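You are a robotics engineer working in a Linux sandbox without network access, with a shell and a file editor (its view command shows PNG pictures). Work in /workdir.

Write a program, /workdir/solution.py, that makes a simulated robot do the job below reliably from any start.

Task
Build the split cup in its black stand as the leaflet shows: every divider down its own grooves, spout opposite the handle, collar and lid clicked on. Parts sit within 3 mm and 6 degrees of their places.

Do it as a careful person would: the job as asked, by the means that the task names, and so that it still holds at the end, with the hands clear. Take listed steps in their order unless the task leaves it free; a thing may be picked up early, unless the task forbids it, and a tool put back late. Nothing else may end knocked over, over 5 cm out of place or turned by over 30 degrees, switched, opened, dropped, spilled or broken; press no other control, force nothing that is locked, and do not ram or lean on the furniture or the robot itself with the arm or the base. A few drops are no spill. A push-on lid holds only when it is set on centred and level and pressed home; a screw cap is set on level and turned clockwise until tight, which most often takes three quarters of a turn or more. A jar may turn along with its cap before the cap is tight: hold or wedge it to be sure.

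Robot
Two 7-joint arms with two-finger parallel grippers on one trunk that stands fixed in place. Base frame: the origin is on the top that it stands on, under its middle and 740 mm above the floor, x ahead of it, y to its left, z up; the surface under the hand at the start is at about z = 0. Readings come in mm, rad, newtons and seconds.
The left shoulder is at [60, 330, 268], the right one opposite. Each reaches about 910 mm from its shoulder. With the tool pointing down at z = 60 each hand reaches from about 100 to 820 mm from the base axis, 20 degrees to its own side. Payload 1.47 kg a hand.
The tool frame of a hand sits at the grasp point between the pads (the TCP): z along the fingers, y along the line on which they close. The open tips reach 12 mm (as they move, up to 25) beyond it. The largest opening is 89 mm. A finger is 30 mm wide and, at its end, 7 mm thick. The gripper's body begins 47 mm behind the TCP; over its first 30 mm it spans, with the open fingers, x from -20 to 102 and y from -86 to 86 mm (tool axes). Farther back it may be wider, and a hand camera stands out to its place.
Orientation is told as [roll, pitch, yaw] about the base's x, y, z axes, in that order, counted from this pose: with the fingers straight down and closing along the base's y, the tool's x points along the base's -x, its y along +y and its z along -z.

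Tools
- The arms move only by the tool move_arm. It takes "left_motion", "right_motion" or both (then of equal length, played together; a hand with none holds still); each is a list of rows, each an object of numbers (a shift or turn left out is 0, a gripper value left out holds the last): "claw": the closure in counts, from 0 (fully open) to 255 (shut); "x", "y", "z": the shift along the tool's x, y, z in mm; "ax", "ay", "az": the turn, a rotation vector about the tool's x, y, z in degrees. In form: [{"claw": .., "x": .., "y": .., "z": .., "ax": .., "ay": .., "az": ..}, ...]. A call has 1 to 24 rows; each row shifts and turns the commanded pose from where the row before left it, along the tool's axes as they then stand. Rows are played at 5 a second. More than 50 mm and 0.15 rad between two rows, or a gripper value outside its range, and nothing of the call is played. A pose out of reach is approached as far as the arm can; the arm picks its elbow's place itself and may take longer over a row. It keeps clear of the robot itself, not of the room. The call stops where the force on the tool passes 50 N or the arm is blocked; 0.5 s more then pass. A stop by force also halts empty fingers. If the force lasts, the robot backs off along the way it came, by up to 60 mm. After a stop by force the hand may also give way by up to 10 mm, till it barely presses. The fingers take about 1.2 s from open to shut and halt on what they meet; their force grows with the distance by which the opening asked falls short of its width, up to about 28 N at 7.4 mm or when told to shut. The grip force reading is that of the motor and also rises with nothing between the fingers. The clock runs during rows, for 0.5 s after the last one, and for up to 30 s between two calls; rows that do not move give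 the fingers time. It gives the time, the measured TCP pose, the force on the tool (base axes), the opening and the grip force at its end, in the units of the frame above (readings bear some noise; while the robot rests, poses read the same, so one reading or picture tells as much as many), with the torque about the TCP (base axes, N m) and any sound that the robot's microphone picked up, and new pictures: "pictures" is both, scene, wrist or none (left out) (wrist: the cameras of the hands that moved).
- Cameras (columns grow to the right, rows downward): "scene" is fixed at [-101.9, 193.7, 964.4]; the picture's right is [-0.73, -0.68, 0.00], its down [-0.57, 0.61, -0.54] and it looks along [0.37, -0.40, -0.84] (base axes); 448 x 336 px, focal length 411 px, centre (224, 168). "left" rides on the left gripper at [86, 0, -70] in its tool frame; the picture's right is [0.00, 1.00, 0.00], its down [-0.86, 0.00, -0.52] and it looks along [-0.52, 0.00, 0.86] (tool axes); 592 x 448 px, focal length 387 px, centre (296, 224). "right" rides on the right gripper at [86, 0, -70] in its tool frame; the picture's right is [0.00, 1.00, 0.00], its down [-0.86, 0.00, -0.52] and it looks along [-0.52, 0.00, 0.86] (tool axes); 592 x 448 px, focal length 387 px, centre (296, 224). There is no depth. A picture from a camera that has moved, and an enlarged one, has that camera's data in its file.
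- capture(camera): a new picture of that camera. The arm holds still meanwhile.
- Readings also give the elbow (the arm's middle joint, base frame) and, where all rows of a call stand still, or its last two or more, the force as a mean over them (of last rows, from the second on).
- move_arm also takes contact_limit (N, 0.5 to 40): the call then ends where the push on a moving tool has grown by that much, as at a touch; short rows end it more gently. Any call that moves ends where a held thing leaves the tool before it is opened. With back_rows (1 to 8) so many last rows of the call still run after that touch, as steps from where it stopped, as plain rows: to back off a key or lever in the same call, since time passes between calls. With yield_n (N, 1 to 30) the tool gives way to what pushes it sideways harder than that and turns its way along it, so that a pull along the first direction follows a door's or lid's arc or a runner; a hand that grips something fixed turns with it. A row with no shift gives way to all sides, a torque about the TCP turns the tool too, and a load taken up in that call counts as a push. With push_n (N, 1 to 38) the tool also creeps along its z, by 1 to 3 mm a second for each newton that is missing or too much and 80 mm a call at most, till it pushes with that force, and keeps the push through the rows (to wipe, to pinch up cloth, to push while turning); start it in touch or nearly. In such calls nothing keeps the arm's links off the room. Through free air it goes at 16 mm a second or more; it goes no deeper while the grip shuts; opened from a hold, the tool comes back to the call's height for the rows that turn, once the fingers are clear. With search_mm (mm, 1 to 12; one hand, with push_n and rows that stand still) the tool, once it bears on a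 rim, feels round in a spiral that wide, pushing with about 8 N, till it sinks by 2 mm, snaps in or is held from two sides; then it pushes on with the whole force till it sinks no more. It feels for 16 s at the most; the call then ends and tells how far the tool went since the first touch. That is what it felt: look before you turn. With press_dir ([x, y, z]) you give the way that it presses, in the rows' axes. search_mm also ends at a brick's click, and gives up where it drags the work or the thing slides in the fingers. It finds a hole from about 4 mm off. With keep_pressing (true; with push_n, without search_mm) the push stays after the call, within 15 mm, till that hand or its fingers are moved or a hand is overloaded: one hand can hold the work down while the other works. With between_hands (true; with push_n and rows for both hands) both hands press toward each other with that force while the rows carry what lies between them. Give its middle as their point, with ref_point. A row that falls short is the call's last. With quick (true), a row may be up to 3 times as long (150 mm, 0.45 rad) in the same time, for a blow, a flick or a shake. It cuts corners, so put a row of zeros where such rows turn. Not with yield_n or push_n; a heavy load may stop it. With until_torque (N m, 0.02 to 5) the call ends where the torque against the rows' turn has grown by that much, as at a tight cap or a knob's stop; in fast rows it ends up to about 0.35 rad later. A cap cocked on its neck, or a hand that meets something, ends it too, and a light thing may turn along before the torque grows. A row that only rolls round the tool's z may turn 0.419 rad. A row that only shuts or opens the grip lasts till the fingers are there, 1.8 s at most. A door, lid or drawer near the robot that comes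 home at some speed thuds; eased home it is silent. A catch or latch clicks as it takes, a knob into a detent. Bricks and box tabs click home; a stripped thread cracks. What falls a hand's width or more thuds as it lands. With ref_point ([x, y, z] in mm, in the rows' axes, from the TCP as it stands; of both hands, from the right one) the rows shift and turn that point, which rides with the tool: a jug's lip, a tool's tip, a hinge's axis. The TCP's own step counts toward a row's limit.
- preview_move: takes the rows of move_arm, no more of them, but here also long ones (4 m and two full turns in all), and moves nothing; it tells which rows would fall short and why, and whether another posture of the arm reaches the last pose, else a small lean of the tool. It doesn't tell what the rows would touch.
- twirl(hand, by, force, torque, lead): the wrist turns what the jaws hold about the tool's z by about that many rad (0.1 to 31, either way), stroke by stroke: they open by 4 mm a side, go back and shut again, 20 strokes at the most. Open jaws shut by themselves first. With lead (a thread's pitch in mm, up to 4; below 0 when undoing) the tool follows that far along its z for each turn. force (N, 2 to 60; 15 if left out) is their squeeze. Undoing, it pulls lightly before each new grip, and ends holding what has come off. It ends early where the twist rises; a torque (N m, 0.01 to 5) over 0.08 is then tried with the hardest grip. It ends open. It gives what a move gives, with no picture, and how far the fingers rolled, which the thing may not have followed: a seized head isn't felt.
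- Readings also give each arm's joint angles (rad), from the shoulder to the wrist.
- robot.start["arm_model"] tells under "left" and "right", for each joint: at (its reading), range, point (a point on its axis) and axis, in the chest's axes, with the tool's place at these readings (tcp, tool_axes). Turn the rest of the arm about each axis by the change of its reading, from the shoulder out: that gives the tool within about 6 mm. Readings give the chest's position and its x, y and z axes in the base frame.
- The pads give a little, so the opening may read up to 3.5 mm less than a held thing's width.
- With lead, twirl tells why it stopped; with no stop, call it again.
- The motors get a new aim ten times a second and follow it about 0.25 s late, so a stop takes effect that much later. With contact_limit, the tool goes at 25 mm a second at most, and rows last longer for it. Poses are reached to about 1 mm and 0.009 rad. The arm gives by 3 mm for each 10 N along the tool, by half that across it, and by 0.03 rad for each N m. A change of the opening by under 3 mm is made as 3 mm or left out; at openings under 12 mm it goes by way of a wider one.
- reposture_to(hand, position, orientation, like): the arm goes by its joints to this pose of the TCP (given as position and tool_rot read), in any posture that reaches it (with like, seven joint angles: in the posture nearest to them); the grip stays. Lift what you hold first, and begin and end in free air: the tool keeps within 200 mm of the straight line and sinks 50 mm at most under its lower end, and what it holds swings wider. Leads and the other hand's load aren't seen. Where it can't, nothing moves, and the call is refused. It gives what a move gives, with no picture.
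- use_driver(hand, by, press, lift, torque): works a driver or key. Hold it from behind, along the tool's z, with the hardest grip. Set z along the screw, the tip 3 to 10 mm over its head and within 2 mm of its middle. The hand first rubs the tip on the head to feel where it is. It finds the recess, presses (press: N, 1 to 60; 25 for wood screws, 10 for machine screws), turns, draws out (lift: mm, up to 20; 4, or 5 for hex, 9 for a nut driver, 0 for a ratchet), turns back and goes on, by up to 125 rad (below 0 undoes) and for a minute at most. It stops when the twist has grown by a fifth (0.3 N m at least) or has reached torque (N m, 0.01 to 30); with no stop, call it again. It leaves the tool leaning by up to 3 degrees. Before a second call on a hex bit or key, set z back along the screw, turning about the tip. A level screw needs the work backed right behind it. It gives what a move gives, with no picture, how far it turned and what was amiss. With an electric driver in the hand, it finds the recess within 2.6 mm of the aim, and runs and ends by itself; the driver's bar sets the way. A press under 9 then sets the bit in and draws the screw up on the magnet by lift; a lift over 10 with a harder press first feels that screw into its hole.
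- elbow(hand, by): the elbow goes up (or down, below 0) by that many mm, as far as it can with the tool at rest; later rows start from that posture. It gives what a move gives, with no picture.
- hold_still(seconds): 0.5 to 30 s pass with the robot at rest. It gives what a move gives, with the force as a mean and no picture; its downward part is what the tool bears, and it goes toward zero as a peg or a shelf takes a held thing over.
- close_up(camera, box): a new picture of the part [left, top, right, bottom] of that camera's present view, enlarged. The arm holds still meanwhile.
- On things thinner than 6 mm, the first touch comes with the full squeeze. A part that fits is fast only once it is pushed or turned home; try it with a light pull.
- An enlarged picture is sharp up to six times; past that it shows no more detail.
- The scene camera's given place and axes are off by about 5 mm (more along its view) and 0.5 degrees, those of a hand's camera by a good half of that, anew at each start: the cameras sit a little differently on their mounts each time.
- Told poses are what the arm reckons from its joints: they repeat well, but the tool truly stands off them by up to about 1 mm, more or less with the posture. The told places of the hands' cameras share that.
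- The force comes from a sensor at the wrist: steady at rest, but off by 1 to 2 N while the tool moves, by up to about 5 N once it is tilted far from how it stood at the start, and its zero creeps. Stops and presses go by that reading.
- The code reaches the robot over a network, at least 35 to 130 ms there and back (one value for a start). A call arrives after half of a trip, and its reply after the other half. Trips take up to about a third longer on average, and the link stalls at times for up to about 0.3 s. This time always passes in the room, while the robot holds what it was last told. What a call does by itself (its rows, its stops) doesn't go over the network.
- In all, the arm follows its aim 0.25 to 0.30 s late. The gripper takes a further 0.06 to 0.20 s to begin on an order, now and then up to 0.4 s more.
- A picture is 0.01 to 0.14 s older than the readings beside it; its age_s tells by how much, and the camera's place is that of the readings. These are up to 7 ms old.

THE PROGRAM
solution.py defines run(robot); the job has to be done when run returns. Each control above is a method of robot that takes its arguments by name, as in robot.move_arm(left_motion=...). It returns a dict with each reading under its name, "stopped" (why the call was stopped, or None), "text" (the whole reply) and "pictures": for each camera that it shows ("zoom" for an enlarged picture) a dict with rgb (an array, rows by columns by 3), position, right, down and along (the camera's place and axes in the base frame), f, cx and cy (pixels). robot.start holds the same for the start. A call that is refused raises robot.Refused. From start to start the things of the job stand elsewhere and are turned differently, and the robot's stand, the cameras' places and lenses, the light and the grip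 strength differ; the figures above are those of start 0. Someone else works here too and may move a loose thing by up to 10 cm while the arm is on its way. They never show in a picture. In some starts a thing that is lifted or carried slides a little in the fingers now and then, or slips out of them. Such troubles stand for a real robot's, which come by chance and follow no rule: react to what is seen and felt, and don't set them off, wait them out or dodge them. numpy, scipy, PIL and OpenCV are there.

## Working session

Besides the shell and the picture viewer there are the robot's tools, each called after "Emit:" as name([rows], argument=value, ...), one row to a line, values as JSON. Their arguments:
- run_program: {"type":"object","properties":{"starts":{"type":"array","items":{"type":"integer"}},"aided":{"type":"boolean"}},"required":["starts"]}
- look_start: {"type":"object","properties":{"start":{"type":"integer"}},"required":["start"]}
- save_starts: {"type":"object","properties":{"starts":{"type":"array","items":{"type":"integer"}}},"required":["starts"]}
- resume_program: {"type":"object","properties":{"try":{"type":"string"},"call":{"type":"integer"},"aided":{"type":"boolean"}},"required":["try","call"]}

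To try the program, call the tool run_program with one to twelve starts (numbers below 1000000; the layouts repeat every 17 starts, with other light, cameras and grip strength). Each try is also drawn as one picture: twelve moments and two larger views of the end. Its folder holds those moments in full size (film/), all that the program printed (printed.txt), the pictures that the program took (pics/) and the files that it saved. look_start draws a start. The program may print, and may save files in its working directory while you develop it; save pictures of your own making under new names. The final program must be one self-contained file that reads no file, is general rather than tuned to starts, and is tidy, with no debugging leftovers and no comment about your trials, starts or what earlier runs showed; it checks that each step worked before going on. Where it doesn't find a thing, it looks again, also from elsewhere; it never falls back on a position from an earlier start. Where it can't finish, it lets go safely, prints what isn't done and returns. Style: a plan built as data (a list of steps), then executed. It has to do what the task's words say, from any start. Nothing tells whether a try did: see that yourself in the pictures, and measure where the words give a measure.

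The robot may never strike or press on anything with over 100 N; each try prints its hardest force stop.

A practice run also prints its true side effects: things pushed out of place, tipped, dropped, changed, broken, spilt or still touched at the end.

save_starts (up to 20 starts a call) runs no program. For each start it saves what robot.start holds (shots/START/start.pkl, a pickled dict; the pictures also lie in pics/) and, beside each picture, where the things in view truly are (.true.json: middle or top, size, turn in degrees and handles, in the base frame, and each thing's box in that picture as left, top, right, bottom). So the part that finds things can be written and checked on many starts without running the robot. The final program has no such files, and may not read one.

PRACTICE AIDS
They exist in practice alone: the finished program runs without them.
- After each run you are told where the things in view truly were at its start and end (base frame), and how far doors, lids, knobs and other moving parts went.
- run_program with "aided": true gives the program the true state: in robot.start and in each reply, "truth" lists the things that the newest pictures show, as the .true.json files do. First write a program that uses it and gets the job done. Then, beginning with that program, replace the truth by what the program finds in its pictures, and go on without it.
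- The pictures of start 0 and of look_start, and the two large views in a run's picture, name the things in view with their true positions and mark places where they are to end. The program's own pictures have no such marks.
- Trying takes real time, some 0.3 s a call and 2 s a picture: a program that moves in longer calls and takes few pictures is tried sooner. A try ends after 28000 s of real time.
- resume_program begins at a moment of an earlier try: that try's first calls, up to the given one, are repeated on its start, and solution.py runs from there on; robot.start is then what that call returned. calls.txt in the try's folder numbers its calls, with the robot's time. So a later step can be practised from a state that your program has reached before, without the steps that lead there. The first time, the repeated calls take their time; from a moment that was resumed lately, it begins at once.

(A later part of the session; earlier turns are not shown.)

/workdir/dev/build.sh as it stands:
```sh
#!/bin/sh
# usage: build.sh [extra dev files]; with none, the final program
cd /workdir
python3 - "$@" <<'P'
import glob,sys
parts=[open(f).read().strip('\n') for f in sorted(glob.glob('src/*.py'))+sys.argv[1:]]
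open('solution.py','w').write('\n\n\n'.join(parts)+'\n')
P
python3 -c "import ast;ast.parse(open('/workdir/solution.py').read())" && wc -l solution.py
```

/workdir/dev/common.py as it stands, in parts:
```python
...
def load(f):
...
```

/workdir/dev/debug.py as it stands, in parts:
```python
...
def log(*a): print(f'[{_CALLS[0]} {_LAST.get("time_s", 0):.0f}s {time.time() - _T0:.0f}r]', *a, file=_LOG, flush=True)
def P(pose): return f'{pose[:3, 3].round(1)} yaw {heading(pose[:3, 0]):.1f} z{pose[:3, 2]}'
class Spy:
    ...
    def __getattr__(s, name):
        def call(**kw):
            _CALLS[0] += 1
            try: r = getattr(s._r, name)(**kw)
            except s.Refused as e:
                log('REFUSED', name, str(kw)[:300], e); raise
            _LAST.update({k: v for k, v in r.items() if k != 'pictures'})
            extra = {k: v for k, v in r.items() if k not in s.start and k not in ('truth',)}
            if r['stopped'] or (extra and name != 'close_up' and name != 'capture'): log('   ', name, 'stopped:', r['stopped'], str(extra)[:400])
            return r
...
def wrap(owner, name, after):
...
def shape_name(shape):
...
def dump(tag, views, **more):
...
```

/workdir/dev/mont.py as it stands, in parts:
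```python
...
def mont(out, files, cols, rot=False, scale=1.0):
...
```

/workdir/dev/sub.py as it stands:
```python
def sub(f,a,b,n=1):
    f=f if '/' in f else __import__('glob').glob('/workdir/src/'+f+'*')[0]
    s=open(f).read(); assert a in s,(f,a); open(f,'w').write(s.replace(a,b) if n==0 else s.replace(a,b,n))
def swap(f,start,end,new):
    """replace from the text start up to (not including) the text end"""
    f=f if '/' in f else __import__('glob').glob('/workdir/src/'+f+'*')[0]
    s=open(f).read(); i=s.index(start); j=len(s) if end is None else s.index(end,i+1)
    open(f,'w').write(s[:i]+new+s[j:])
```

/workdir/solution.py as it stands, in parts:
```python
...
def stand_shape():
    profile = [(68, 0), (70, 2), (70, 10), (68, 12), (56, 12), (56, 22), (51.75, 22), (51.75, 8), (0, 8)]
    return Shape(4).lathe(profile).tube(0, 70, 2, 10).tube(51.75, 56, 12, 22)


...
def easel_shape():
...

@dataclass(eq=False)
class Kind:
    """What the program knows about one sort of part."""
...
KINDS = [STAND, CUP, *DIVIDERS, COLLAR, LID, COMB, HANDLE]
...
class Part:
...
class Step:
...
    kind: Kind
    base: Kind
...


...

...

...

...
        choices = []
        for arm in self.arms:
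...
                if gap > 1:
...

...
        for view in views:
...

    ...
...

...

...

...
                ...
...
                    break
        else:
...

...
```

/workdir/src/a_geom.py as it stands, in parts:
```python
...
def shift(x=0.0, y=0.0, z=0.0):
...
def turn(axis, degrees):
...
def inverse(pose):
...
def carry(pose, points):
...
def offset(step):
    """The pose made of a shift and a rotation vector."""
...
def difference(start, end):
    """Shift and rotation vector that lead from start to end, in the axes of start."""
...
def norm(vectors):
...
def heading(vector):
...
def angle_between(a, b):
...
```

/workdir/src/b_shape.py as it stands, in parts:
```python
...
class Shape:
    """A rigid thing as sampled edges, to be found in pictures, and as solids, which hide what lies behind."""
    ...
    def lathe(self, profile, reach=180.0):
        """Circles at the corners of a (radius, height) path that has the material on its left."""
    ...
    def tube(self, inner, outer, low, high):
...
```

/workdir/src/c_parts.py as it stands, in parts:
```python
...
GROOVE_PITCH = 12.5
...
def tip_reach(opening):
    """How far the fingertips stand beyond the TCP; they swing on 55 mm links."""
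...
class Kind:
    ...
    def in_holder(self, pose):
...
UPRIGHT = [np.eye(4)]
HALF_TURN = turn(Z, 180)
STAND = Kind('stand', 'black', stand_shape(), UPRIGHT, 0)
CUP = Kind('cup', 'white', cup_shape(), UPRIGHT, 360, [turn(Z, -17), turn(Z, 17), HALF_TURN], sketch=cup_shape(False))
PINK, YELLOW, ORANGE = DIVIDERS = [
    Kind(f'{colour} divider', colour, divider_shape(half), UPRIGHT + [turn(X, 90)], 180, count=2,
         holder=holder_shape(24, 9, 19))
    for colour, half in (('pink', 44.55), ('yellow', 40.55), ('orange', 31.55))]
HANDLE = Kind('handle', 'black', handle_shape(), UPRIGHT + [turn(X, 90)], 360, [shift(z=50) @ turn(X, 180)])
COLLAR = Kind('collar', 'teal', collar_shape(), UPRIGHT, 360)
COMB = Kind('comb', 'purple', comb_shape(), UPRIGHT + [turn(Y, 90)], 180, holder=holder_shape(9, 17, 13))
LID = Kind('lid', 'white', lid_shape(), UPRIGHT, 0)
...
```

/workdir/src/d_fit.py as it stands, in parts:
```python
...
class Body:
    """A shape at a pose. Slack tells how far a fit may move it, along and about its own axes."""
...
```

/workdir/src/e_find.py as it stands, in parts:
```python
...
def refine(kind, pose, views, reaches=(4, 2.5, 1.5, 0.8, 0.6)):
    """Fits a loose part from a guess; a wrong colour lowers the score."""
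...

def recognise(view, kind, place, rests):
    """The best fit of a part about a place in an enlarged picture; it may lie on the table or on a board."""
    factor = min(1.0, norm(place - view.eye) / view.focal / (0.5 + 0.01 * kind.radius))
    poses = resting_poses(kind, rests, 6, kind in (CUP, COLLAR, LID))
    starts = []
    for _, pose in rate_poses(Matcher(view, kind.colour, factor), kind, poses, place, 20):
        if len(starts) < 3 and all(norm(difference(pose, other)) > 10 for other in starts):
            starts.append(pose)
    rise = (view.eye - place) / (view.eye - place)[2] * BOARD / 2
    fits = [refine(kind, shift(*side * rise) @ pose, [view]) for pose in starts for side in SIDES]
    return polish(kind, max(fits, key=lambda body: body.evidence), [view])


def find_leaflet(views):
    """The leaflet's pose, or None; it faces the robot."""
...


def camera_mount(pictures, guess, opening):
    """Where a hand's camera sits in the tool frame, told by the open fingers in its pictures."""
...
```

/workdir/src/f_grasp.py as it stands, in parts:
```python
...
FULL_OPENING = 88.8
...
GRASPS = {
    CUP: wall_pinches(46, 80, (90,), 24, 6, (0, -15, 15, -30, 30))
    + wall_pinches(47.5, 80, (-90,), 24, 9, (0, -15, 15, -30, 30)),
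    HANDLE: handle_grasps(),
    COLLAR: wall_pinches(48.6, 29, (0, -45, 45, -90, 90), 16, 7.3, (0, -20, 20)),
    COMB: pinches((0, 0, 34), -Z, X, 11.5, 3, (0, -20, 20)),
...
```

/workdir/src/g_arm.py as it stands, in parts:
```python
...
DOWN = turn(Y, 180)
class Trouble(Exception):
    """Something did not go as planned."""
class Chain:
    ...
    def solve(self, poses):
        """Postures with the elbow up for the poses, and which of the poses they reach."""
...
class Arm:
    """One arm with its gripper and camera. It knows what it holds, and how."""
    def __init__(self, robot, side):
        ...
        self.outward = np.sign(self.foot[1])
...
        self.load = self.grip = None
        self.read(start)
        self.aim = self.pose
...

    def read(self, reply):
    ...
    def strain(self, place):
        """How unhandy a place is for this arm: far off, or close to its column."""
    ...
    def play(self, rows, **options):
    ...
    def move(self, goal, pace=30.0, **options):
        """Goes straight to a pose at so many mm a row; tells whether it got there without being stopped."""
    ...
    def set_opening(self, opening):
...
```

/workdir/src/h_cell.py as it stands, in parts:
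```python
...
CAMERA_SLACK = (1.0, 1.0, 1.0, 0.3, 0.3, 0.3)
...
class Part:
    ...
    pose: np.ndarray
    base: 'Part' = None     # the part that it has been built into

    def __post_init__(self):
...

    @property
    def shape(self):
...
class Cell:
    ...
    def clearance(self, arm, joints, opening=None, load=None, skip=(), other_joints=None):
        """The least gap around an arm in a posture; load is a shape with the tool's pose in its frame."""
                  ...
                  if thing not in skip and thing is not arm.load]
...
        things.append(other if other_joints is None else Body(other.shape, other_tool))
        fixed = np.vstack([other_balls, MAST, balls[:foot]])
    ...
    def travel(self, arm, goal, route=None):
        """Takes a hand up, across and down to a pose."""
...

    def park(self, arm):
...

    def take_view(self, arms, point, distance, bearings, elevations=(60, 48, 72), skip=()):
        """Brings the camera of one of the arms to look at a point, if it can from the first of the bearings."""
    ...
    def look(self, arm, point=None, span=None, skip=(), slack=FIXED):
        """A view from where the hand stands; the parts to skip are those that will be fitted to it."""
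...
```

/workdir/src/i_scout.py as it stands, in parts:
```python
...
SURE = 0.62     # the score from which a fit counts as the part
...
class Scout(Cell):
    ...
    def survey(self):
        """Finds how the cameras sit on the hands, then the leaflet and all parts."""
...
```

View /tmp/a.png

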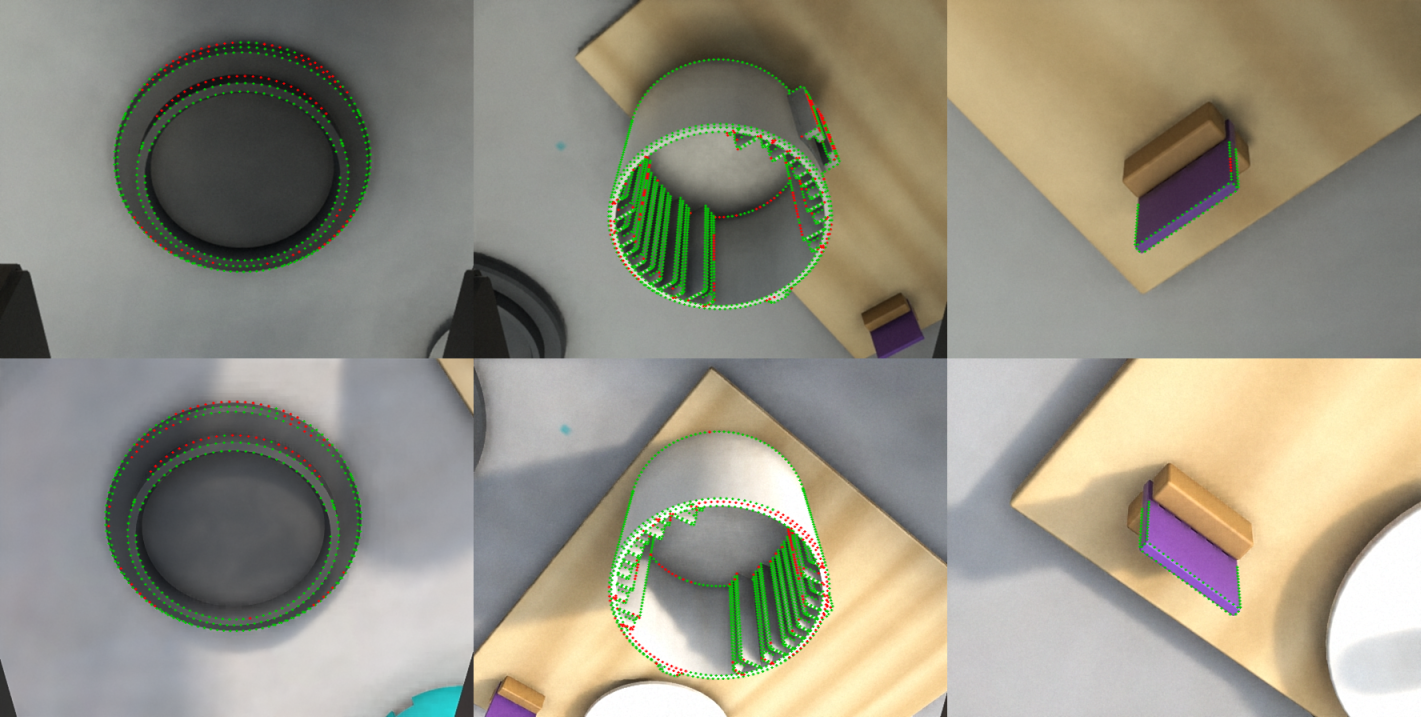

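```bash
cd /workdir && cat > src/j_build.py <<'E'
# ---------------------------------------------------------------- the plan

@dataclass
class Step:
    """One part goes straight down into its seat in another."""
    kind: Kind
    base: Kind
    seat: np.ndarray        # its pose in the base's frame
    entry: float            # how high over the seat it first meets the base
    play: float             # how far off it may be there
    nose: tuple = (0, 0, 0)  # the point of the part that has to hit
    span: float = 150       # how much the cameras show around that point
    release: float = 0      # how high over the seat the fingers have to let go
    press: tuple = None     # height on the part, opening of the fingers and force with which it is pushed home
    clicks: bool = False


PLAN = [
    Step(CUP, STAND, shift(z=8), entry=14, play=1.5, span=190),
    *(Step(kind, CUP, shift(y=(k - 2.5) * GROOVE_PITCH, z=4), entry=76, play=1.0, release=16, press=(75, 0, 8))
      for k, kind in enumerate((ORANGE, YELLOW, PINK, PINK, YELLOW, ORANGE))),
    Step(HANDLE, CUP, shift(x=73.68, z=15), entry=49, play=0.35, nose=(-21.5, 0, 0), span=80),
    Step(COLLAR, CUP, shift(z=73), entry=7, play=0.7, press=(29, FULL_OPENING, 38), clicks=True),
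    Step(COMB, COLLAR, shift(x=-73.1, z=9.5), entry=19.5, play=0.35, span=70),
    Step(LID, COLLAR, shift(z=23), entry=6, play=0.7, press=(32, 0, 38), clicks=True),
]


# ---------------------------------------------------------------- building

STANDOFF = 50


class Builder(Scout):
    def part_for(self, kind):
        """A part of this kind, one that is still loose if there is any."""
        parts = [part for part in self.parts if part.kind is kind]
        if not parts:
            raise Trouble(f'the {kind.name} was not found')
        return min(parts, key=lambda part: part.base is not None)

    def room_for(self, arm, pose, opening, skip):
        """The clearance of a hand at a pose, the other arm being parked; negative if it can't get there."""
        postures, reached = arm.chain.solve([pose, pose @ shift(z=-STANDOFF)])
        return min(self.clearance(arm, joints, opening, skip=skip, other_joints=self.other(arm).park_joints)
                   for joints in postures) if reached.all() else -100

    def choose_seat(self, arm, grip, step):
        """Of the seats that are all the same, the handiest for a hand that holds the part so, or None."""
        base = self.part_for(step.base)
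        period = min(step.kind.period, step.base.period) or 30
        seats = [step.seat @ turn(Z, yaw - (period == 30) * heading(base.pose[:3, 0])) for yaw in range(0, 360, period)]
        postures, _ = arm.chain.solve([base.pose @ seat @ grip for seat in seats])
        costs = np.abs(postures[:, 6])
        if step.kind is CUP:
            costs = [abs((base.pose @ seat)[1, 0]) - 0.1 * (base.pose @ seat)[0, 0] for seat in seats]
        skip = [part for part in self.parts if part.base or part.kind in (step.base, step.kind)]
        return next((seats[k] for k in np.argsort(costs)
                     if self.room_for(arm, base.pose @ seats[k] @ grip, 40, skip) > 3), None)

    def choose_grasp(self, part, step):
        choices = []
        for arm in self.arms:
            grasps = [grasp for grasp in GRASPS[part.kind] if (part.pose @ grasp.pose)[2, 2] < -0.5]
            poses = [part.pose @ grasp.pose for grasp in grasps]
            for grasp, pose, joints, reached in zip(grasps, poses, *arm.chain.solve(poses)):
                gap = reached and self.clearance(arm, joints, grasp.opening, skip=[part],
                                                 other_joints=self.other(arm).park_joints)
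                if gap > 1:
                    cost = (grasp.cost + angle_between(pose[:3, 2], -Z) + 0.1 * arm.strain(pose[:3, 3])
                            + 5 * abs(joints[6]) + 10 * max(0, 12 - gap) + 500 * (not grasp.builds))
                    choices.append((cost, arm, grasp))
        for _, arm, grasp in sorted(choices, key=lambda choice: choice[0]):
            if (self.room_for(arm, part.pose @ grasp.pose, grasp.opening, [part]) > 1
                    and (not grasp.builds or self.choose_seat(arm, grasp.pose, step) is not None)):
                return arm, grasp
        raise Trouble(f'no hand can get at the {part.kind.name}')

    def sight(self, arm, part, views):
        """Adds the hand's view to the earlier ones and brings the part's pose up to date with them."""
        kind = part.kind
        for view in views:
            view.slack = CAMERA_SLACK
        views.append(self.look(arm, part.middle, 2 * kind.radius + 30, [part]))
        body = polish(kind, refine(kind, part.pose, views), views)
        if min(body.score, body.scores[-1]) < SURE:
            raise Trouble(f'the {kind.name} is not where it was')
        part.pose = body.pose

    def fetch(self, part, step):
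        arm, grasp = self.choose_grasp(part, step)
        self.park(self.other(arm))
        side = heading((part.pose @ grasp.pose)[:3, 0])
        self.take_view([arm], part.middle, 260, side + np.array([35, -35, 60, -60, 100, -100, 140, -140]), skip=[part])
        arm.set_opening(FULL_OPENING)
        views = []
        self.sight(arm, part, views)
        arm.set_opening(grasp.opening)
        self.travel(arm, part.pose @ grasp.pose @ shift(z=-STANDOFF))
        self.sight(arm, part, views)
        self.take(arm, part, grasp)
        arm.move(shift(z=35) @ arm.aim, pace=8)
        return arm

    def take(self, arm, part, grasp):
        goal = part.pose @ grasp.pose
        if not (arm.move(goal @ shift(z=-32), contact_limit=5) and arm.move(goal, contact_limit=5)):
            raise Trouble(f'the fingers met something on their way to the {part.kind.name}')
        arm.set_opening(0)
        if not max(1, grasp.width - 4) < arm.opening < grasp.width + 3:
            arm.set_opening(grasp.opening)
            raise Trouble(f'the fingers missed the {part.kind.name}')
        arm.load, arm.grip = part, inverse(part.pose) @ arm.pose
        arm.grip = arm.grip @ offset(difference(arm.grip, grasp.pose) * [0, 1, 0, 1, 0, 1])

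    def measure(self, arm, step, seat):
        """Looks with both hands at how the held part and its base stand to each other."""
        part, base = arm.load, self.part_for(step.base)
        focus = carry(base.pose @ seat, step.nose) + (step.entry + 8) * Z
        views = [self.look(arm, focus, step.span, [part, base]),
                 self.look(self.other(arm), focus, step.span, [part, base], (2, 2, 2, 0.5, 0.5, 0.5))]
        held = Body(part.kind.shape, part.pose, (2, 2, 2, 2, 2, 2))
        taker = Body(base.kind.shape, base.pose, (3, 3, 2, 0.5, 0.5, 3))
        fit([held, taker], views, (4, 3, 2, 1, 0.6))
        if min(held.score, taker.score) < 0.5:
            raise Trouble(f'the {part.kind.name} or the {base.kind.name} is not where it should be')
        arm.grip = inverse(held.pose) @ arm.pose
        part.pose = held.pose
        self.put(base, taker.pose)

    def put(self, part, pose):
        """Notes a part's new pose; what is built into it goes along."""
        moved, part.pose = pose @ inverse(part.pose), pose
        for other in self.parts:
            if other.base is part:
                self.put(other, moved @ other.pose)

    def insert(self, arm, step):
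        part, base = arm.load, self.part_for(step.base)
        seat = self.choose_seat(arm, arm.grip, step)

        def above(height):
            return shift(z=height) @ base.pose @ seat @ arm.grip

        def miss():
            return carry(part.pose - base.pose @ seat, step.nose)

        self.travel(arm, above(step.entry + 20))
        side = heading(arm.aim[:3, 0])
        self.take_view([self.other(arm)], carry(base.pose @ seat, step.nose) + step.entry * Z, 300,
                       side + np.array([70, -70, 90, -90, 50, -50, 110, -110, 130, -130]), (35, 45, 27),
                       [other for other in self.parts if other.base or other in (part, base)])
        self.measure(arm, step, seat)
        for attempt in range(15):
            arm.move(above(step.entry + 5))
            if attempt % 3 == 0 and (attempt or step.play < 1):
                self.measure(arm, step, seat)
            arm.move(above(step.entry + 1.5), pace=2)
            if norm(miss()[:2]) < step.play:
                free = arm.force[2]
                arm.move(shift(z=-4) @ arm.aim, pace=1.5)
                if arm.force[2] - free < 1.2:
                    break
        else:
            raise Trouble(f'the {part.kind.name} does not go in')
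        arm.move(shift(z=(step.release or -1) - miss()[2]) @ arm.aim, pace=2, contact_limit=5)
        arm.load = None
        arm.set_opening(arm.opening + 14)
        arm.move(arm.aim @ shift(z=-35))
        part.pose, part.base = base.pose @ seat, base

    def push_home(self, arm, part, step):
        height, opening, force = step.press
        tools = [part.pose @ shift(z=height + tip_reach(opening)) @ turn(Z, yaw) @ DOWN for yaw in (0, 180)]
        tool = min(tools, key=lambda pose: abs(arm.chain.solve([pose])[0][0, 6]))
        self.travel(arm, shift(z=25) @ tool)
        arm.set_opening(opening)
        arm.move(shift(z=-2) @ tool, pace=2, contact_limit=4)
        arm.play([{}] * 10, push_n=force)
        arm.aim = arm.pose
        arm.move(shift(z=35) @ arm.aim)

    def check(self, arm, part, step):
        base = self.part_for(step.base)
        views = [self.look(arm, part.middle, step.span, [part, base]),
                 self.look(self.other(arm), part.middle, step.span, [part, base], (2, 2, 2, 0.5, 0.5, 0.5))]
        held = Body(part.kind.shape, part.pose, (2, 2, 2, 2, 2, 2))
        taker = Body(base.kind.shape, base.pose, (3, 3, 2, 0.5, 0.5, 3))
        fit([held, taker], views, (4, 3, 2, 1, 0.6))
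        self.put(base, taker.pose)
        if part.kind in (CUP, COLLAR):
            part.pose = held.pose

    def do(self, step):
        part = self.part_for(step.kind)
        arm = self.fetch(part, step)
        self.insert(arm, step)
        if step.press:
            self.push_home(arm, part, step)
        self.check(arm, part, step)


def run(robot):
    builder = Builder(robot)
    builder.survey()
    for step in PLAN:
        builder.do(step)
    for arm in builder.arms:
        builder.park(arm)
E
python3 - <<'E'
exec(open('dev/sub.py').read())
swap('h_','    def park','    def take_view','''    def park(self, arm):
        if not np.allclose(arm.park_pose, arm.aim):
            self.travel(arm, arm.park_pose)

''')
sub('g_','''        self.load = self.grip = None
''','''        self.park_pose = shift(*self.foot) @ turn(Z, 70 * self.outward) @ shift(x=410, z=330) @ HALF_TURN @ DOWN
        self.park_joints = self.chain.solve([self.park_pose])[0][0]
        self.load = self.grip = None
''')
sub('h_','''        things.append(other if''','''        things += [Body(part.kind.holder, part.home) for part in self.parts if part.kind.in_holder(part.home)]
        things.append(other if''')
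sub('h_','''has been built into

''','''has been built into

    def __post_init__(self):
        self.home = self.pose

''')
E
cat > dev/trace.py <<'E'
def _rec(b, view, kind, place, rests):
    log('recognise', kind.name, place.round(0), '->', P(b.pose), 'score', round(b.score, 2), round(b.evidence), dump('rec_' + kind.name, [view], kind=kind.name, place=place, pose=b.pose))
wrap(None, 'recognise', _rec)
wrap(None, 'find_leaflet', lambda p, views: log('leaflet', p is not None and P(p), dump('wide', views)))
wrap(None, 'camera_mount', lambda o, pics, guess, w: log('mount', difference(guess, o[0]), round(o[1], 2)))
wrap(Builder, 'choose_grasp', lambda o, s, part, step: log('GRASP', part.kind.name, o[0].side, 'builds', o[1].builds, 'cost', o[1].cost, P(part.pose @ o[1].pose)))
_pol = polish
def polish(kind, body, views):
    b = _pol(kind, body, views); _LAST['polish'] = b; return b
_sight = Builder.sight
def _s(s, arm, part, views):
    before = part.pose
    try: _sight(s, arm, part, views)
    finally:
        b = _LAST['polish']
        log('sight', part.kind.name, difference(before, b.pose), np.round(b.scores, 2), dump('sight_' + part.kind.name, views, kind=part.kind.name, before=before, pose=b.pose))
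Builder.sight = _s
_fit = fit
def fit(bodies, views, *a, **k):
    if len(bodies) < 2: return _fit(bodies, views, *a, **k)
    before, cams = [b.pose for b in bodies], [v.pose for v in views]
    out = _fit(bodies, views, *a, **k)
    name = dump('pair_' + shape_name(bodies[0].shape)[0], views, kinds=[shape_name(b.shape)[0] for b in bodies], before=before, cams=cams, poses=[b.pose for b in bodies], slacks=[b.slack for b in bodies])
    log('pair', name, 'part', difference(before[0], bodies[0].pose), np.round(bodies[0].scores, 2), 'base', difference(before[1], bodies[1].pose), np.round(bodies[1].scores, 2), 'rel', difference(bodies[1].pose, bodies[0].pose))
    return out
_play = Arm.play
def _p(s, rows, **k):
    _play(s, rows, **k)
    if 'push_n' in k: log('  push', k, s.pose[:3, 3], s.force, s.clicked, _LAST['text'][:500].replace('\n', ' | '))
Arm.play = _p
_do = Builder.do
def _d(s, step):
    log('=========== STEP', PLAN.index(step), step.kind.name)
    state = dict(parts=[(p.kind.name, p.pose, p.home, p.base and s.parts.index(p.base)) for p in s.parts], mounts=[a.mount for a in s.arms], aims=[a.aim for a in s.arms],
                 leaflet=s.fixtures['leaflet'].pose, start=s.robot.start, call=_CALLS[0], step=PLAN.index(step))
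    pickle.dump(state, open(f'state{PLAN.index(step):02d}.pkl', 'wb'))
    return _do(s, step)
Builder.do = _d
_run = run
def run(robot):
    try: _run(Spy(robot))
    except Exception:
        log(traceback.format_exc()); print(traceback.format_exc()[-200:])
E
dev/build.sh dev/debug.py dev/trace.py
```

```text
1407 solution.py
```

Emit:
run_program(starts=[15], aided=true)

```text
start 15: the program ran to its end; ended at 277 s after 165 calls; force stops 0; side effects: none; picture: runs/011_start15/film.png
truly, at the start (base frame, mm): cup stand middle [357.0, -208.0, 11.0], turned -25.0 degrees; split cup middle [376.0, -456.0, 49.0], turned -50.0 degrees; cup divider middle [431.0, 161.0, 47.0], turned -90.0 degrees; cup divider middle [252.0, 32.0, 47.0], turned -90.0 degrees; cup divider middle [251.0, 160.0, 47.0], turned -90.0 degrees; cup divider middle [432.0, 33.0, 47.0], turned -90.0 degrees; cup divider middle [342.0, 32.0, 47.0], turned -90.0 degrees; cup divider middle [341.0, 160.0, 47.0], turned -90.0 degrees; cup handle middle [324.0, -335.0, 25.0], turned 34.0 degrees; spout comb middle [221.0, -446.0, 26.0], turned 5.0 degrees; spout collar middle [231.0, -549.0, 24.0], turned 101.0 degrees; cup lid middle [430.0, -622.0, 25.0], turned 61.0 degrees; parts board middle [340.0, 96.0, 14.0], turned -90.0 degrees; split cup leaflet middle [618.0, -216.0, 133.0], turned -92.0 degrees; parts board middle [338.0, -527.0, 11.0], turned -85.0 degrees
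truly, at the end (base frame, mm): cup stand middle [357.0, -208.0, 11.0], turned -25.0 degrees; split cup middle [362.0, -211.0, 52.0], turned 1.0 degrees; cup divider middle [358.0, -216.0, 54.0], turned 1.0 degrees; cup divider middle [252.0, 31.0, 47.0], turned -90.0 degrees; cup divider middle [358.0, -228.0, 54.0], turned 1.0 degrees; cup divider middle [432.0, 33.0, 47.0], turned -90.0 degrees; cup divider middle [342.0, 32.0, 47.0], turned -90.0 degrees; cup divider middle [359.0, -241.0, 54.0], turned 1.0 degrees; cup handle middle [324.0, -335.0, 25.0], turned 34.0 degrees; spout comb middle [221.0, -446.0, 26.0], turned 5.0 degrees; spout collar middle [231.0, -549.0, 24.0], turned 101.0 degrees; cup lid middle [430.0, -622.0, 25.0], turned 61.0 degrees; split cup leaflet middle [618.0, -216.0, 133.0], turned -92.0 degrees; parts board middle [338.0, -527.0, 11.0], turned -85.0 degrees; parts board middle [340.0, 96.0, 14.0], turned -90.0 degrees
p.kind.name)
                            ~~~~~~~~~~^^^^^^
  File "<string>", line 20, in __eq__
ValueError: The truth value of an array with more than one element is ambiguous. Use a.any() or a.all()
```

```bash
cd /workdir && sed -n '/STEP 0/,/STEP 2/p' runs/011_start15/log.txt | cut -c1-330; grep pair runs/011_start15/log.txt | tail -4 | cut -c1-260
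```

```text
[44 92s 83r] =========== STEP 0 cup
[44 92s 83r] GRASP cup right builds True cost 0 [ 339.2 -483.5   88.6] yaw -49.8 z[ 0. -0. -1.]
[45 95s 84r]   right jump [ 418.7 -464.6  199.4] yaw -15.1 z[ 0.02 -0.   -1.  ] err [-0.32  0.73 -0.31] dq 0.0 w 88.8
[46 96s 84r]     move_arm stopped: None {'left_mean force': [-0.16, 0.11, -0.05], 'right_mean force': [-0.02, -0.19, -0.01], "right joints allow a turn about the tool's z of": [3.316, -3.142]}
[46 96s 84r]   right opening 88.8 -> 88.8 f [ 0.  -0.2  0. ]
[47 96s 85r] sight cup [-0.29 -0.14  0.08 -0.06 -0.03 -0.  ] [0.91] d014_sight_cup.pkl
[48 98s 87r]     move_arm stopped: None {'left_mean force': [-0.19, 0.14, -0.06], 'right_mean force': [-0.01, -0.2, -0.02], "right joints allow a turn about the tool's z of": [3.316, -3.142]}
[48 98s 87r]   right opening 31 -> 30.7 f [ 0.  -0.2  0. ]
[49 100s 87r]   right jump [ 338.7 -483.2  139. ] yaw -49.8 z[ 0. -0. -1.] err [-0.14  0.5  -0.59] dq 0.0 w 30.7
[50 100s 88r]     move_arm stopped: None {"right joints allow a turn about the tool's z of": [3.491, -4.189]}
[50 100s 88r]   right move [ 338.7 -483.2  138.8] err [ 0.16  0.6  -0.16] [ 0.12 -0.1  -0.3 ] f [0.2 0.1 0. ] w 30.7 {'contact_limit': 8}
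[51 100s 89r] sight cup [-0.35  0.04  0.3  -0.08  0.02 -0.04] [0.91 0.92] d015_sight_cup.pkl
[52 104s 91r]     move_arm stopped: None {"right joints allow a turn about the tool's z of": [3.491, -4.189]}
[52 104s 91r]   right move [ 338.8 -482.9  121.1] err [ 0.14 -0.13 -0.23] [ 0.14 -0.08  0.17] f [ 0.1 -0.5 -0.1] w 30.7 {'contact_limit': 5}
[53 106s 92r]     move_arm stopped: None {"right joints allow a turn about the tool's z of": [3.491, -4.189]}
[53 106s 92r]   right move [ 338.9 -483.    89.1] err [ 0.23 -0.04  0.07] [ 0.09 -0.08  0.17] f [-0.1 -0.2  0. ] w 30.7 {'contact_limit': 5}
[54 107s 93r]     move_arm stopped: None {'left_mean force': [-0.19, 0.16, -0.04], 'right_mean force': [-0.07, -0.05, 0.05], "right joints allow a turn about the tool's z of": [3.491, -4.189]}
[54 107s 93r]   right opening 0 -> 8.2 f [-0.1  0.1  0. ]
[55 109s 95r]     move_arm stopped: None {"right joints allow a turn about the tool's z of": [3.491, -4.189]}
[55 109s 95r]   right move [ 338.9 -483.   124.1] err [-0.27  0.36  0.17] [ 0.09 -0.08  0.17] f [ 0.  -0.1 -1.2] w 8.2 {'pace': 8}
[56 110s 96r]     move_arm stopped: None {"right joints allow a turn about the tool's z of": [3.665, -4.363]}
[56 110s 96r]   right move [ 338.9 -483.   194.7] err [-0.17  0.16  0.15] [ 0.09 -0.08  0.17] f [-0.1 -0.3 -1.2] w 8.2 
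[57 112s 97r]   right jump [ 358.2 -256.   194.6] yaw 0.0 z[ 0.  0. -1.] err [-0.57  0.25  0.18] dq 0.02 w 8.2
[58 116s 100r]     move_arm stopped: None {"right joints allow a turn about the tool's z of": [3.491, -4.189]}
[58 116s 100r]   right move [ 358.2 -256.   121.5] err [ 0.03 -0.15  0.  ] [-0.13  0.15  0.09] f [ 0.1 -0.2 -1. ] w 8.2 {'contact_limit': 8}
[60 120s 104r]   left jump [406.  -75.7 163.3] yaw 70.1 z[-0.14 -0.38 -0.91] err [-0.57  0.33  0.53] dq 0.03 w 88.8
[62 120s 105r] pair d016_pair_cup.pkl part [ 0.18 -0.38 -0.42 -0.54  0.01 -0.19] [0.95 0.79] base [-0.14 -0.06  0.17  0.1  -0.   -0.04] [0.76 0.57] rel [ 0.77 -0.55 41.3  -0.78 -0.14 -0.25]
[63 122s 106r]     move_arm stopped: None {"right joints allow a turn about the tool's z of": [3.665, -4.014]}
[63 122s 106r]   right move [ 358.  -256.5  106.6] err [ 0.04 -0.36 -0.45] [-0.14 -0.15  0.37] f [ 0.1 -0.1 -0.7] w 8.2 
[64 123s 107r]     move_arm stopped: None {"right joints allow a turn about the tool's z of": [3.665, -4.014]}
[64 123s 107r]   right move [ 358.  -256.5  103.1] err [-0.06 -0.36  0.05] [-0.14 -0.15  0.25] f [ 0.  -0.1 -1. ] w 8.2 {'pace': 2}
[65 124s 108r]     move_arm stopped: None {"right joints allow a turn about the tool's z of": [3.665, -4.014]}
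[65 124s 108r]   right move [ 358.  -256.5   99.1] err [ 0.14 -0.26 -0.15] [-0.14 -0.15  0.25] f [-0.2 -0.1 -1. ] w 8.2 {'pace': 1.5}
[66 126s 109r]     move_arm stopped: stopped in row 6 (right hand): the force on the tool changed by as much as was asked; the commanded pose now lies on the row's line, as far along as the tool got {"right joints allow a turn about the tool's z of": [3.665, -4.014], 'stopped in row 6 (right hand)': "the force on the tool change
[66 126s 109r]   right move [ 358.  -256.5   86.8] err [ 0.64 -0.06 -0.  ] [-0.14 -0.03  0.25] f [-0.1 -0.2  0.3] w 8.2 {'pace': 2, 'contact_limit': 5}
[67 127s 110r]     move_arm stopped: None {'left_mean force': [-0.66, -0.39, 0.53], 'right_mean force': [-0.01, -0.09, 0.15], "right joints allow a turn about the tool's z of": [3.665, -4.014]}
[67 127s 110r]   right opening 22.2 -> 22.4 f [0.1 0.  0.1]
[68 128s 111r]     move_arm stopped: None {"right joints allow a turn about the tool's z of": [3.491, -4.189]}
[68 128s 111r]   right move [ 357.9 -257.   127.5] err [-0.37  0.08  0.1 ] [-0.15  0.08  0.25] f [-0.2  0.2  0.1] w 22.4 
[70 128s 112r] pair d017_pair_cup.pkl part [ 0.57 -0.51  4.28 -0.26 -0.12  0.03] [0.91 0.77] base [-0.37 -0.4  -0.06 -0.05 -0.08 -0.05] [0.78 0.59] rel [ 0.96 -0.13 12.33 -0.22 -0.04  0.08]
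[70 128s 112r] =========== STEP 1 orange divider
[70 128s 112r] GRASP orange divider left builds True cost 0 [342.1 159.8  94.7] yaw -89.6 z[-0.02 -0.   -1.  ]
[71 130s 113r]     move_arm stopped: None {"right joints allow a turn about the tool's z of": [3.491, -4.189]}
[71 130s 113r]   right move [ 357.9 -257.   139.4] err [ 0.33 -0.22  0.07] [-0.15  0.08  0.25] f [ 0.1 -0.2 -0.1] w 22.4 
[73 134s 115r]   right jump [ 200.3 -715.2  330. ] yaw -70.0 z[-0.  0. -1.] err [0.04 0.45 0.1 ] dq 0.05 w 22.4
[74 138s 117r]   left jump [369.  121.4 200. ] yaw -54.4 z[ 0.01 -0.02 -1.  ] err [ 0.17 -0.16  0.34] dq 0.02 w 88.8
[75 139s 117r]     move_arm stopped: None {'left_mean force': [-0.42, -0.15, -0.3], 'right_mean force': [-0.08, -0.13, -0.14], "left joints allow a turn about the tool's z of": [2.793, -4.189]}
[75 139s 117r]   left opening 88.8 -> 88.8 f [-0.3 -0.2 -0.4]
[76 139s 118r] sight orange divider [-0.1  -0.03 -0.11  0.02 -0.   -0.02] [0.98] d018_sight_orange_divider.pkl
[77 141s 119r]     move_arm stopped: None {'left_mean force': [-0.4, -0.14, -0.29], 'right_mean force': [-0.09, -0.1, -0.14], "left joints allow a turn about the tool's z of": [2.793, -4.189]}
[77 141s 119r]   left opening 25 -> 25.1 f [-0.4 -0.1 -0.3]
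[78 142s 120r]   left jump [343.4 159.7 144.5] yaw -89.6 z[-0.03 -0.   -1.  ] err [ 0.26 -0.69 -0.03] dq 0.0 w 25.1
[79 142s 120r] sight orange divider [-0.2  -0.29  0.33 -0.07  0.05 -0.01] [0.98 0.99] d019_sight_orange_divider.pkl
[80 144s 121r]     move_arm stopped: None {"left joints allow a turn about the tool's z of": [2.094, -4.887]}
[80 144s 121r]   left move [343.1 159.6 126.9] err [ 0.05 -0.49 -0.06] [-0.06 -0.04 -0.12] f [-0.2 -0.1 -0.1] w 25.1 {'contact_limit': 5}
[81 146s 122r]     move_arm stopped: None {"left joints allow a turn about the tool's z of": [2.094, -4.887]}
[81 146s 122r]   left move [342.4 159.6  94.9] err [-0.08  0.04 -0.07] [-0.06 -0.04 -0.12] f [-0.4 -0.1 -0.2] w 25.1 {'contact_limit': 5}
[82 147s 123r]     move_arm stopped: None {'left_mean force': [-0.39, -0.09, -0.16], 'right_mean force': [-0.07, -0.09, -0.14], "left joints allow a turn about the tool's z of": [2.094, -4.887]}
[82 147s 123r]   left opening 0 -> 2.6 f [-0.4 -0.1 -0.2]
[83 149s 124r]     move_arm stopped: None {"left joints allow a turn about the tool's z of": [2.793, -4.887]}
[83 149s 124r]   left move [342.4 159.6 129.9] err [ 0.12 -0.16 -0.37] [ 0.06 -0.04 -0.12] f [-0.2 -0.2 -0.4] w 2.6 {'pace': 8}
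[84 150s 126r]     move_arm stopped: None {"left joints allow a turn about the tool's z of": [2.967, -4.887]}
[84 150s 126r]   left move [342.4 159.6 201. ] err [-0.58  0.14  0.03] [-0.06 -0.04 -0.12] f [-0.2 -0.1 -0.5] w 2.6 
[86 154s 130r]   left jump [ 358.2 -240.1  201.1] yaw -0.0 z[ 0.01 -0.   -1.  ] err [ 0.1  -0.45  0.02] dq 0.01 w 2.6
[87 155s 130r]     move_arm stopped: None {"left joints allow a turn about the tool's z of": [4.538, -2.094]}
[87 155s 130r]   left move [ 358.2 -240.1  197.5] err [ 0.3  -0.25  0.11] [-0.03 -0.01  0.2 ] f [-0.4  0.  -0.3] w 2.6 {'contact_limit': 8}
[88 158s 133r]   right jump [ 407.7 -365.7  233. ] yaw -70.3 z[-0.14  0.38 -0.91] err [ 0.17 -1.13  0.01] dq 0.01 w 22.4
[90 158s 134r] pair d020_pair_orange_divider.pkl part [-0.01  0.05  0.28  0.    0.26  0.14] [1.   0.96] base [-0.44 -0.67  0.64 -0.11  0.17 -0.2 ] [0.84 0.88] rel [   1.11  -31.24   99.7     0.65    0.12 -179.86]
[91 160s 136r]     move_arm stopped: None {"left joints allow a turn about the tool's z of": [4.538, -2.094]}
[91 160s 136r]   left move [ 358.3 -240.5  182.9] err [-0.19 -0.38 -0.1 ] [-0.1  -0.1  -0.14] f [-0.4 -0.1 -0.5] w 2.6 
[92 161s 136r]     move_arm stopped: None {"left joints allow a turn about the tool's z of": [4.538, -2.094]}
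[92 161s 136r]   left move [ 358.3 -240.5  179.4] err [0.41 0.62 0.4 ] [-0.1  -0.1  -0.14] f [-0.2 -0.1 -0.3] w 2.6 {'pace': 2}
[93 162s 138r]     move_arm stopped: None {"left joints allow a turn about the tool's z of": [4.538, -2.094]}
[93 162s 138r]   left move [ 358.3 -240.5  175.4] err [-0.09 -0.28  0.5 ] [-0.1  -0.1  -0.14] f [-0.2  0.  -0.2] w 2.6 {'pace': 1.5}
[94 167s 143r]     move_arm stopped: None {"left joints allow a turn about the tool's z of": [4.538, -2.269]}
[94 167s 143r]   left move [ 358.3 -240.5  117.4] err [ 0.21 -0.28  0.5 ] [-0.1  -0.1  -0.14] f [-0.3 -0.1 -0.2] w 2.6 {'pace': 2, 'contact_limit': 5}
[95 169s 144r]     move_arm stopped: None {'left_mean force': [-0.3, -0.01, -0.05], 'right_mean force': [-0.4, -0.21, 0.16], "left joints allow a turn about the tool's z of": [4.538, -2.269]}
[95 169s 144r]   left opening 16.6 -> 16.8 f [-0.3  0.   0.1]
[96 170s 145r]     move_arm stopped: None {"left joints allow a turn about the tool's z of": [4.538, -2.094]}
[96 170s 145r]   left move [ 358.4 -240.4  152.4] err [ 0.13 -0.3   0.9 ] [-0.1  -0.1  -0.14] f [-0.5 -0.1 -0.2] w 16.8 
[97 170s 145r]   left jump [ 357.9 -240.5  140. ] yaw -0.2 z[ 0. -0. -1.] err [-0.21 -0.08 -0.03] dq 0.02 w 16.8
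[98 172s 146r]     move_arm stopped: None {'left_mean force': [-0.38, -0.03, -0.23], 'right_mean force': [-0.41, -0.23, 0.17], "left joints allow a turn about the tool's z of": [4.538, -2.094]}
[98 172s 146r]   left opening 0 -> 0.0 f [-0.4  0.  -0.2]
[99 176s 148r]     move_arm stopped: stopped in row 14 (left hand): the force on the tool changed by as much as was asked; the commanded pose now lies on the row's line, as far along as the tool got {"left joints allow a turn about the tool's z of": [4.538, -2.269], 'stopped in row 14 (left hand)': "the force on the tool changed
[99 176s 148r]   left move [ 357.9 -240.5  113. ] err [ 0.09 -0.88 -0.  ] [-0.27  0.11  0.  ] f [-0.4  0.4  0.5] w 0.0 {'pace': 2, 'contact_limit': 4}
[100 178s 151r]     move_arm stopped: None {'left_mean force': [-1.77, 1.95, 6.91], 'right_mean force': [-0.4, -0.22, 0.18], "left joints allow a turn about the tool's z of": [4.538, -2.269]}
[100 178s 151r]   push {'push_n': 8} [ 358.4 -242.1  116.5] [-1.6  2.2  7.3] False time_s: 178.3 | left_position: [358.4, -242.1, 116.5] | left_tool_rot: [0.005, 0.002, 3.138] | left_force: [-1.6, 2.2, 7.3] | left_mean force: [-1.77, 1.95, 6.91] | left_wrist_torque: [0.04, 0.0, 0.01] | left_width: 0.0 | left_finger_force: 22.3 |
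[101 179s 152r]     move_arm stopped: None {"left joints allow a turn about the tool's z of": [4.538, -2.094]}
[101 179s 152r]   left move [ 358.4 -242.1  151.5] err [-0.7  1.6 -6.6] [-0.11  0.    0.  ] f [-0.2  0.  -0.3] w 0.0 
[103 179s 154r] pair d021_pair_orange_divider.pkl part [-0.21  0.41  0.17 -0.21 -0.23  0.82] [0.96 0.99] base [-0.81 -0.52  0.12  0.01  0.07  0.75] [0.85 0.92] rel [   0.61  -31.16    4.06   -0.26    0.32 -179.93]
[103 179s 154r] =========== STEP 2 yellow divider
[122 207s 176r] pair d024_pair_yellow_divider.pkl part [-0.12  0.07  0.39  0.07  0.08  0.07] [0.87 0.95] base [-0.2  -0.45 -0.37 -0.03  0.01 -0.02] [0.85 0.89] rel [   0.14  -18.29  100.46   -0.04   -0.14 -179.84]
[135 229s 196r] pair d025_pair_yellow_divider.pkl part [ 0.16 -0.1   0.42  0.08 -0.03  0.26] [0.98 0.97] base [ 0.23  0.51  0.38  0.12 -0.06  0.13] [0.87 0.89] rel [  -0.43  -19.15    4.08   -0.15   -0.31 -179.86]
[152 255s 218r] pair d028_pair_pink_divider.pkl part [ 0.35 -0.26 -0.1  -0.05  0.28 -0.24] [0.81 0.94] base [-0.14 -0.02  0.39  0.01  0.08 -0.01] [0.83 0.88] rel [  0.15  -6.61 100.17  -0.59  -0.2  179.96]
[165 276s 239r] pair d029_pair_pink_divider.pkl part [-0.48  0.3  -0.26  0.07 -0.03  0.19] [1.   0.99] base [-0.03  0.03 -0.34 -0.02 -0.01  0.17] [0.86 0.88] rel [   0.49   -6.58    4.08   -0.07   -0.08 -179.98]
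```

```bash
cd /workdir && grep -A1 'push {' runs/011_start15/log.txt | cut -c1-110; cat > /tmp/t1.py <<'E'
exec(open('/workdir/dev/common.py').read())
vs=[load(f) for f in glob.glob(R+'0*/d002_rec_stand.pkl')]
for fl,ri,ro,rb,top in ((8,51.75,56,12,22),(12,51.75,56,12,22),(12,50.75,56,12,22),(12,50,56,12,22),(12,49.5,56,12,22)):
    STAND.shape=Shape(4).lathe([(68,0),(70,2),(70,10),(68,12),(ro,rb),(56,top),(51.75,top),(ri,fl),(0,fl)]).tube(0,70,2,7).tube(51.75,56,12,22)
    print(fl,ri,[round(refine(STAND,recognise(d['views'][0],STAND,d['place'],UPRIGHT).pose,d['views']).score,2) for d in vs])
mont('/tmp/a.png',[np.clip(cv2.imread(R+f'004_start15/stand{k}.png')*2.,0,255).astype(np.uint8) for k in (1,4,5,6)],2)
E
python3 /tmp/t1.py
```

```text
[100 178s 151r]   push {'push_n': 8} [ 358.4 -242.1  116.5] [-1.6  2.2  7.3] False time_s: 178.3 | left_positi
[101 179s 152r]     move_arm stopped: None {"left joints allow a turn about the tool's z of": [4.538, -2.094]}
--
[132 228s 194r]   push {'push_n': 8} [ 357.3 -229.6  116. ] [-3.2  3.8  9. ] False time_s: 228.1 | left_positi
[133 229s 195r]     move_arm stopped: None {"left joints allow a turn about the tool's z of": [4.538, -2.094]}
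--
[162 275s 237r]   push {'push_n': 8} [ 357.8 -216.7  116.2] [-2.6  4.3  8.7] False time_s: 275.2 | left_positi
[163 276s 238r]     move_arm stopped: None {"left joints allow a turn about the tool's z of": [4.538, -2.094]}
8 51.75 [0.84, 0.85, 0.78, 0.84, 0.85]
12 51.75 [0.83, 0.83, 0.78, 0.85, 0.85]
12 50.75 [0.82, 0.81, 0.75, 0.84, 0.83]
12 50 [0.87, 0.86, 0.8, 0.87, 0.87]
12 49.5 [0.88, 0.87, 0.8, 0.88, 0.88]
```

View /tmp/a.png

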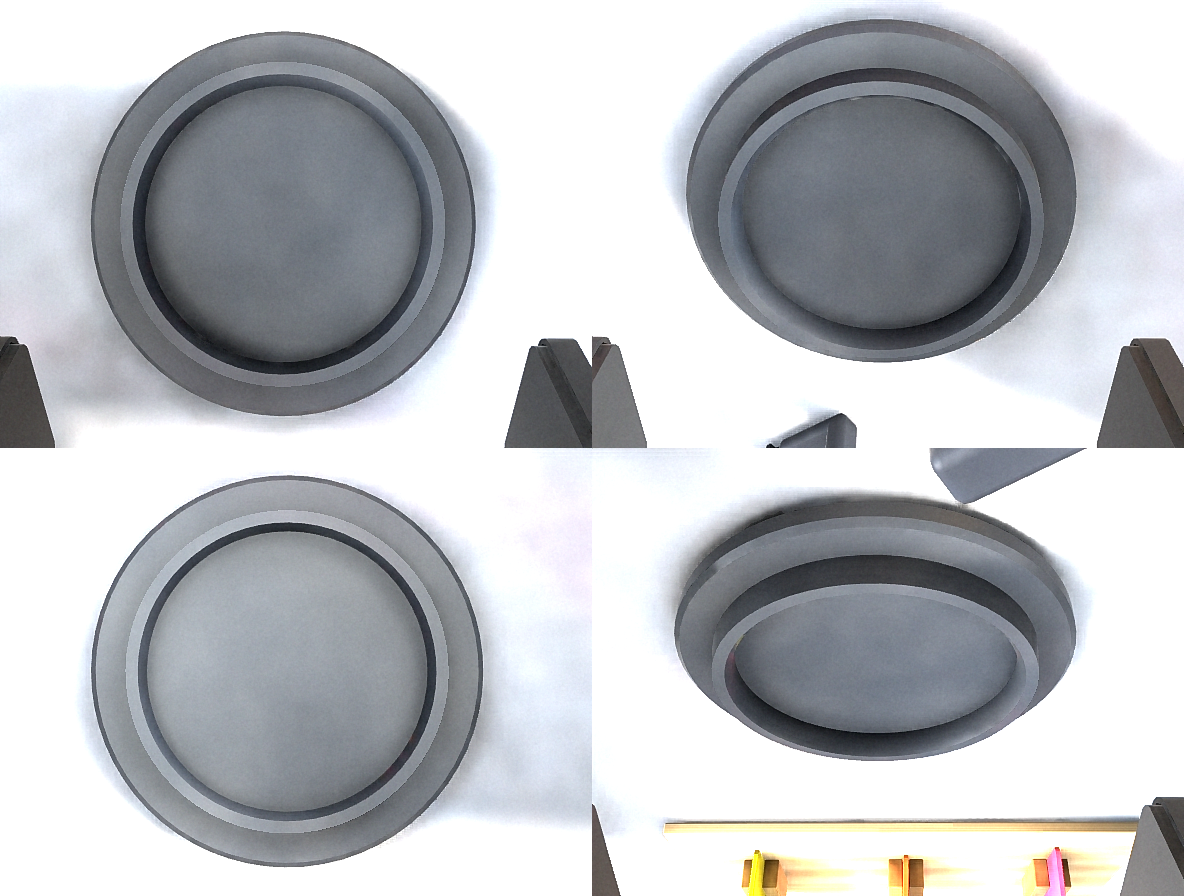

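```bash
cd /workdir && python3 - <<'E'
exec(open('dev/sub.py').read())
sub('c_','(51.75, 22), (51.75, 8), (0, 8)]','(51.75, 22), (49.5, 12), (0, 12)]')
sub('j_','Step(CUP, STAND, shift(z=8), entry=14,','Step(CUP, STAND, shift(z=12), entry=10,')
sub('j_',', release=16, press=(75, 0, 8))',', release=16)')
sub('j_','@dataclass\nclass Step','@dataclass(eq=False)\nclass Step')
sub('dev/debug.py',"and k not in ('truth',)}","and k not in ('truth',) and 'mean force' not in k and 'allow a turn' not in k and 'stopped in' not in k}")
sub('dev/debug.py',"'stopped:', r['stopped'],","'stopped:', str(r['stopped'])[:75],")
sub('dev/trace.py',", _LAST['text'][:500].replace('\\n', ' | '))",")")
E
cat > dev/resume.py <<'E'
"""usage: resume.py RUN STEP [more dev files] -> builds solution.py that goes on from that step; prints the call number"""
import sys,pickle,base64,zlib,subprocess,glob
run=glob.glob(f'/workdir/runs/{sys.argv[1]}*')[0]
st=pickle.load(open(f'{run}/state{int(sys.argv[2]):02d}.pkl','rb'))
st['start']=dict(st['start']); st['start']['pictures']={k:dict(v,rgb=v['rgb']*0) for k,v in st['start']['pictures'].items()}
blob=base64.b64encode(zlib.compress(pickle.dumps(st))).decode()
open('/tmp/res.py','w').write(f'''
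import base64, zlib
_ST = pickle.loads(zlib.decompress(base64.b64decode("{blob}")))
_spy = Spy.__init__
def _si(s, robot): _spy(s, robot); s.start = _ST['start']; _CALLS[0] = _ST['call']
Spy.__init__ = _si
def _survey(s):
    r = s.robot.hold_still(seconds=0.5)
    for a, m, aim in zip(s.arms, _ST['mounts'], _ST['aims']): a.read(r); a.mount, a.aim = m, aim
    K = {{k.name: k for k in KINDS}}
    s.parts = [Part(K[n], home) for n, pose, home, b in _ST['parts']]
    for p, (n, pose, home, b) in zip(s.parts, _ST['parts']): p.pose, p.base = pose, None if b is None else s.parts[b]
    s.fixtures['leaflet'] = Body(easel_shape(), _ST['leaflet'])
Builder.survey = _survey
_do2 = Builder.do
Builder.do = lambda s, step: _do2(s, step) if PLAN.index(step) >= _ST['step'] else None
''')
subprocess.run(['/workdir/dev/build.sh','dev/debug.py','dev/trace.py','/tmp/res.py']+sys.argv[3:])
print(run.split('/')[-1],'call',st['call'])
E
python3 dev/resume.py 011_start15 3
```

```text
1424 solution.py
011_start15 call 135
```

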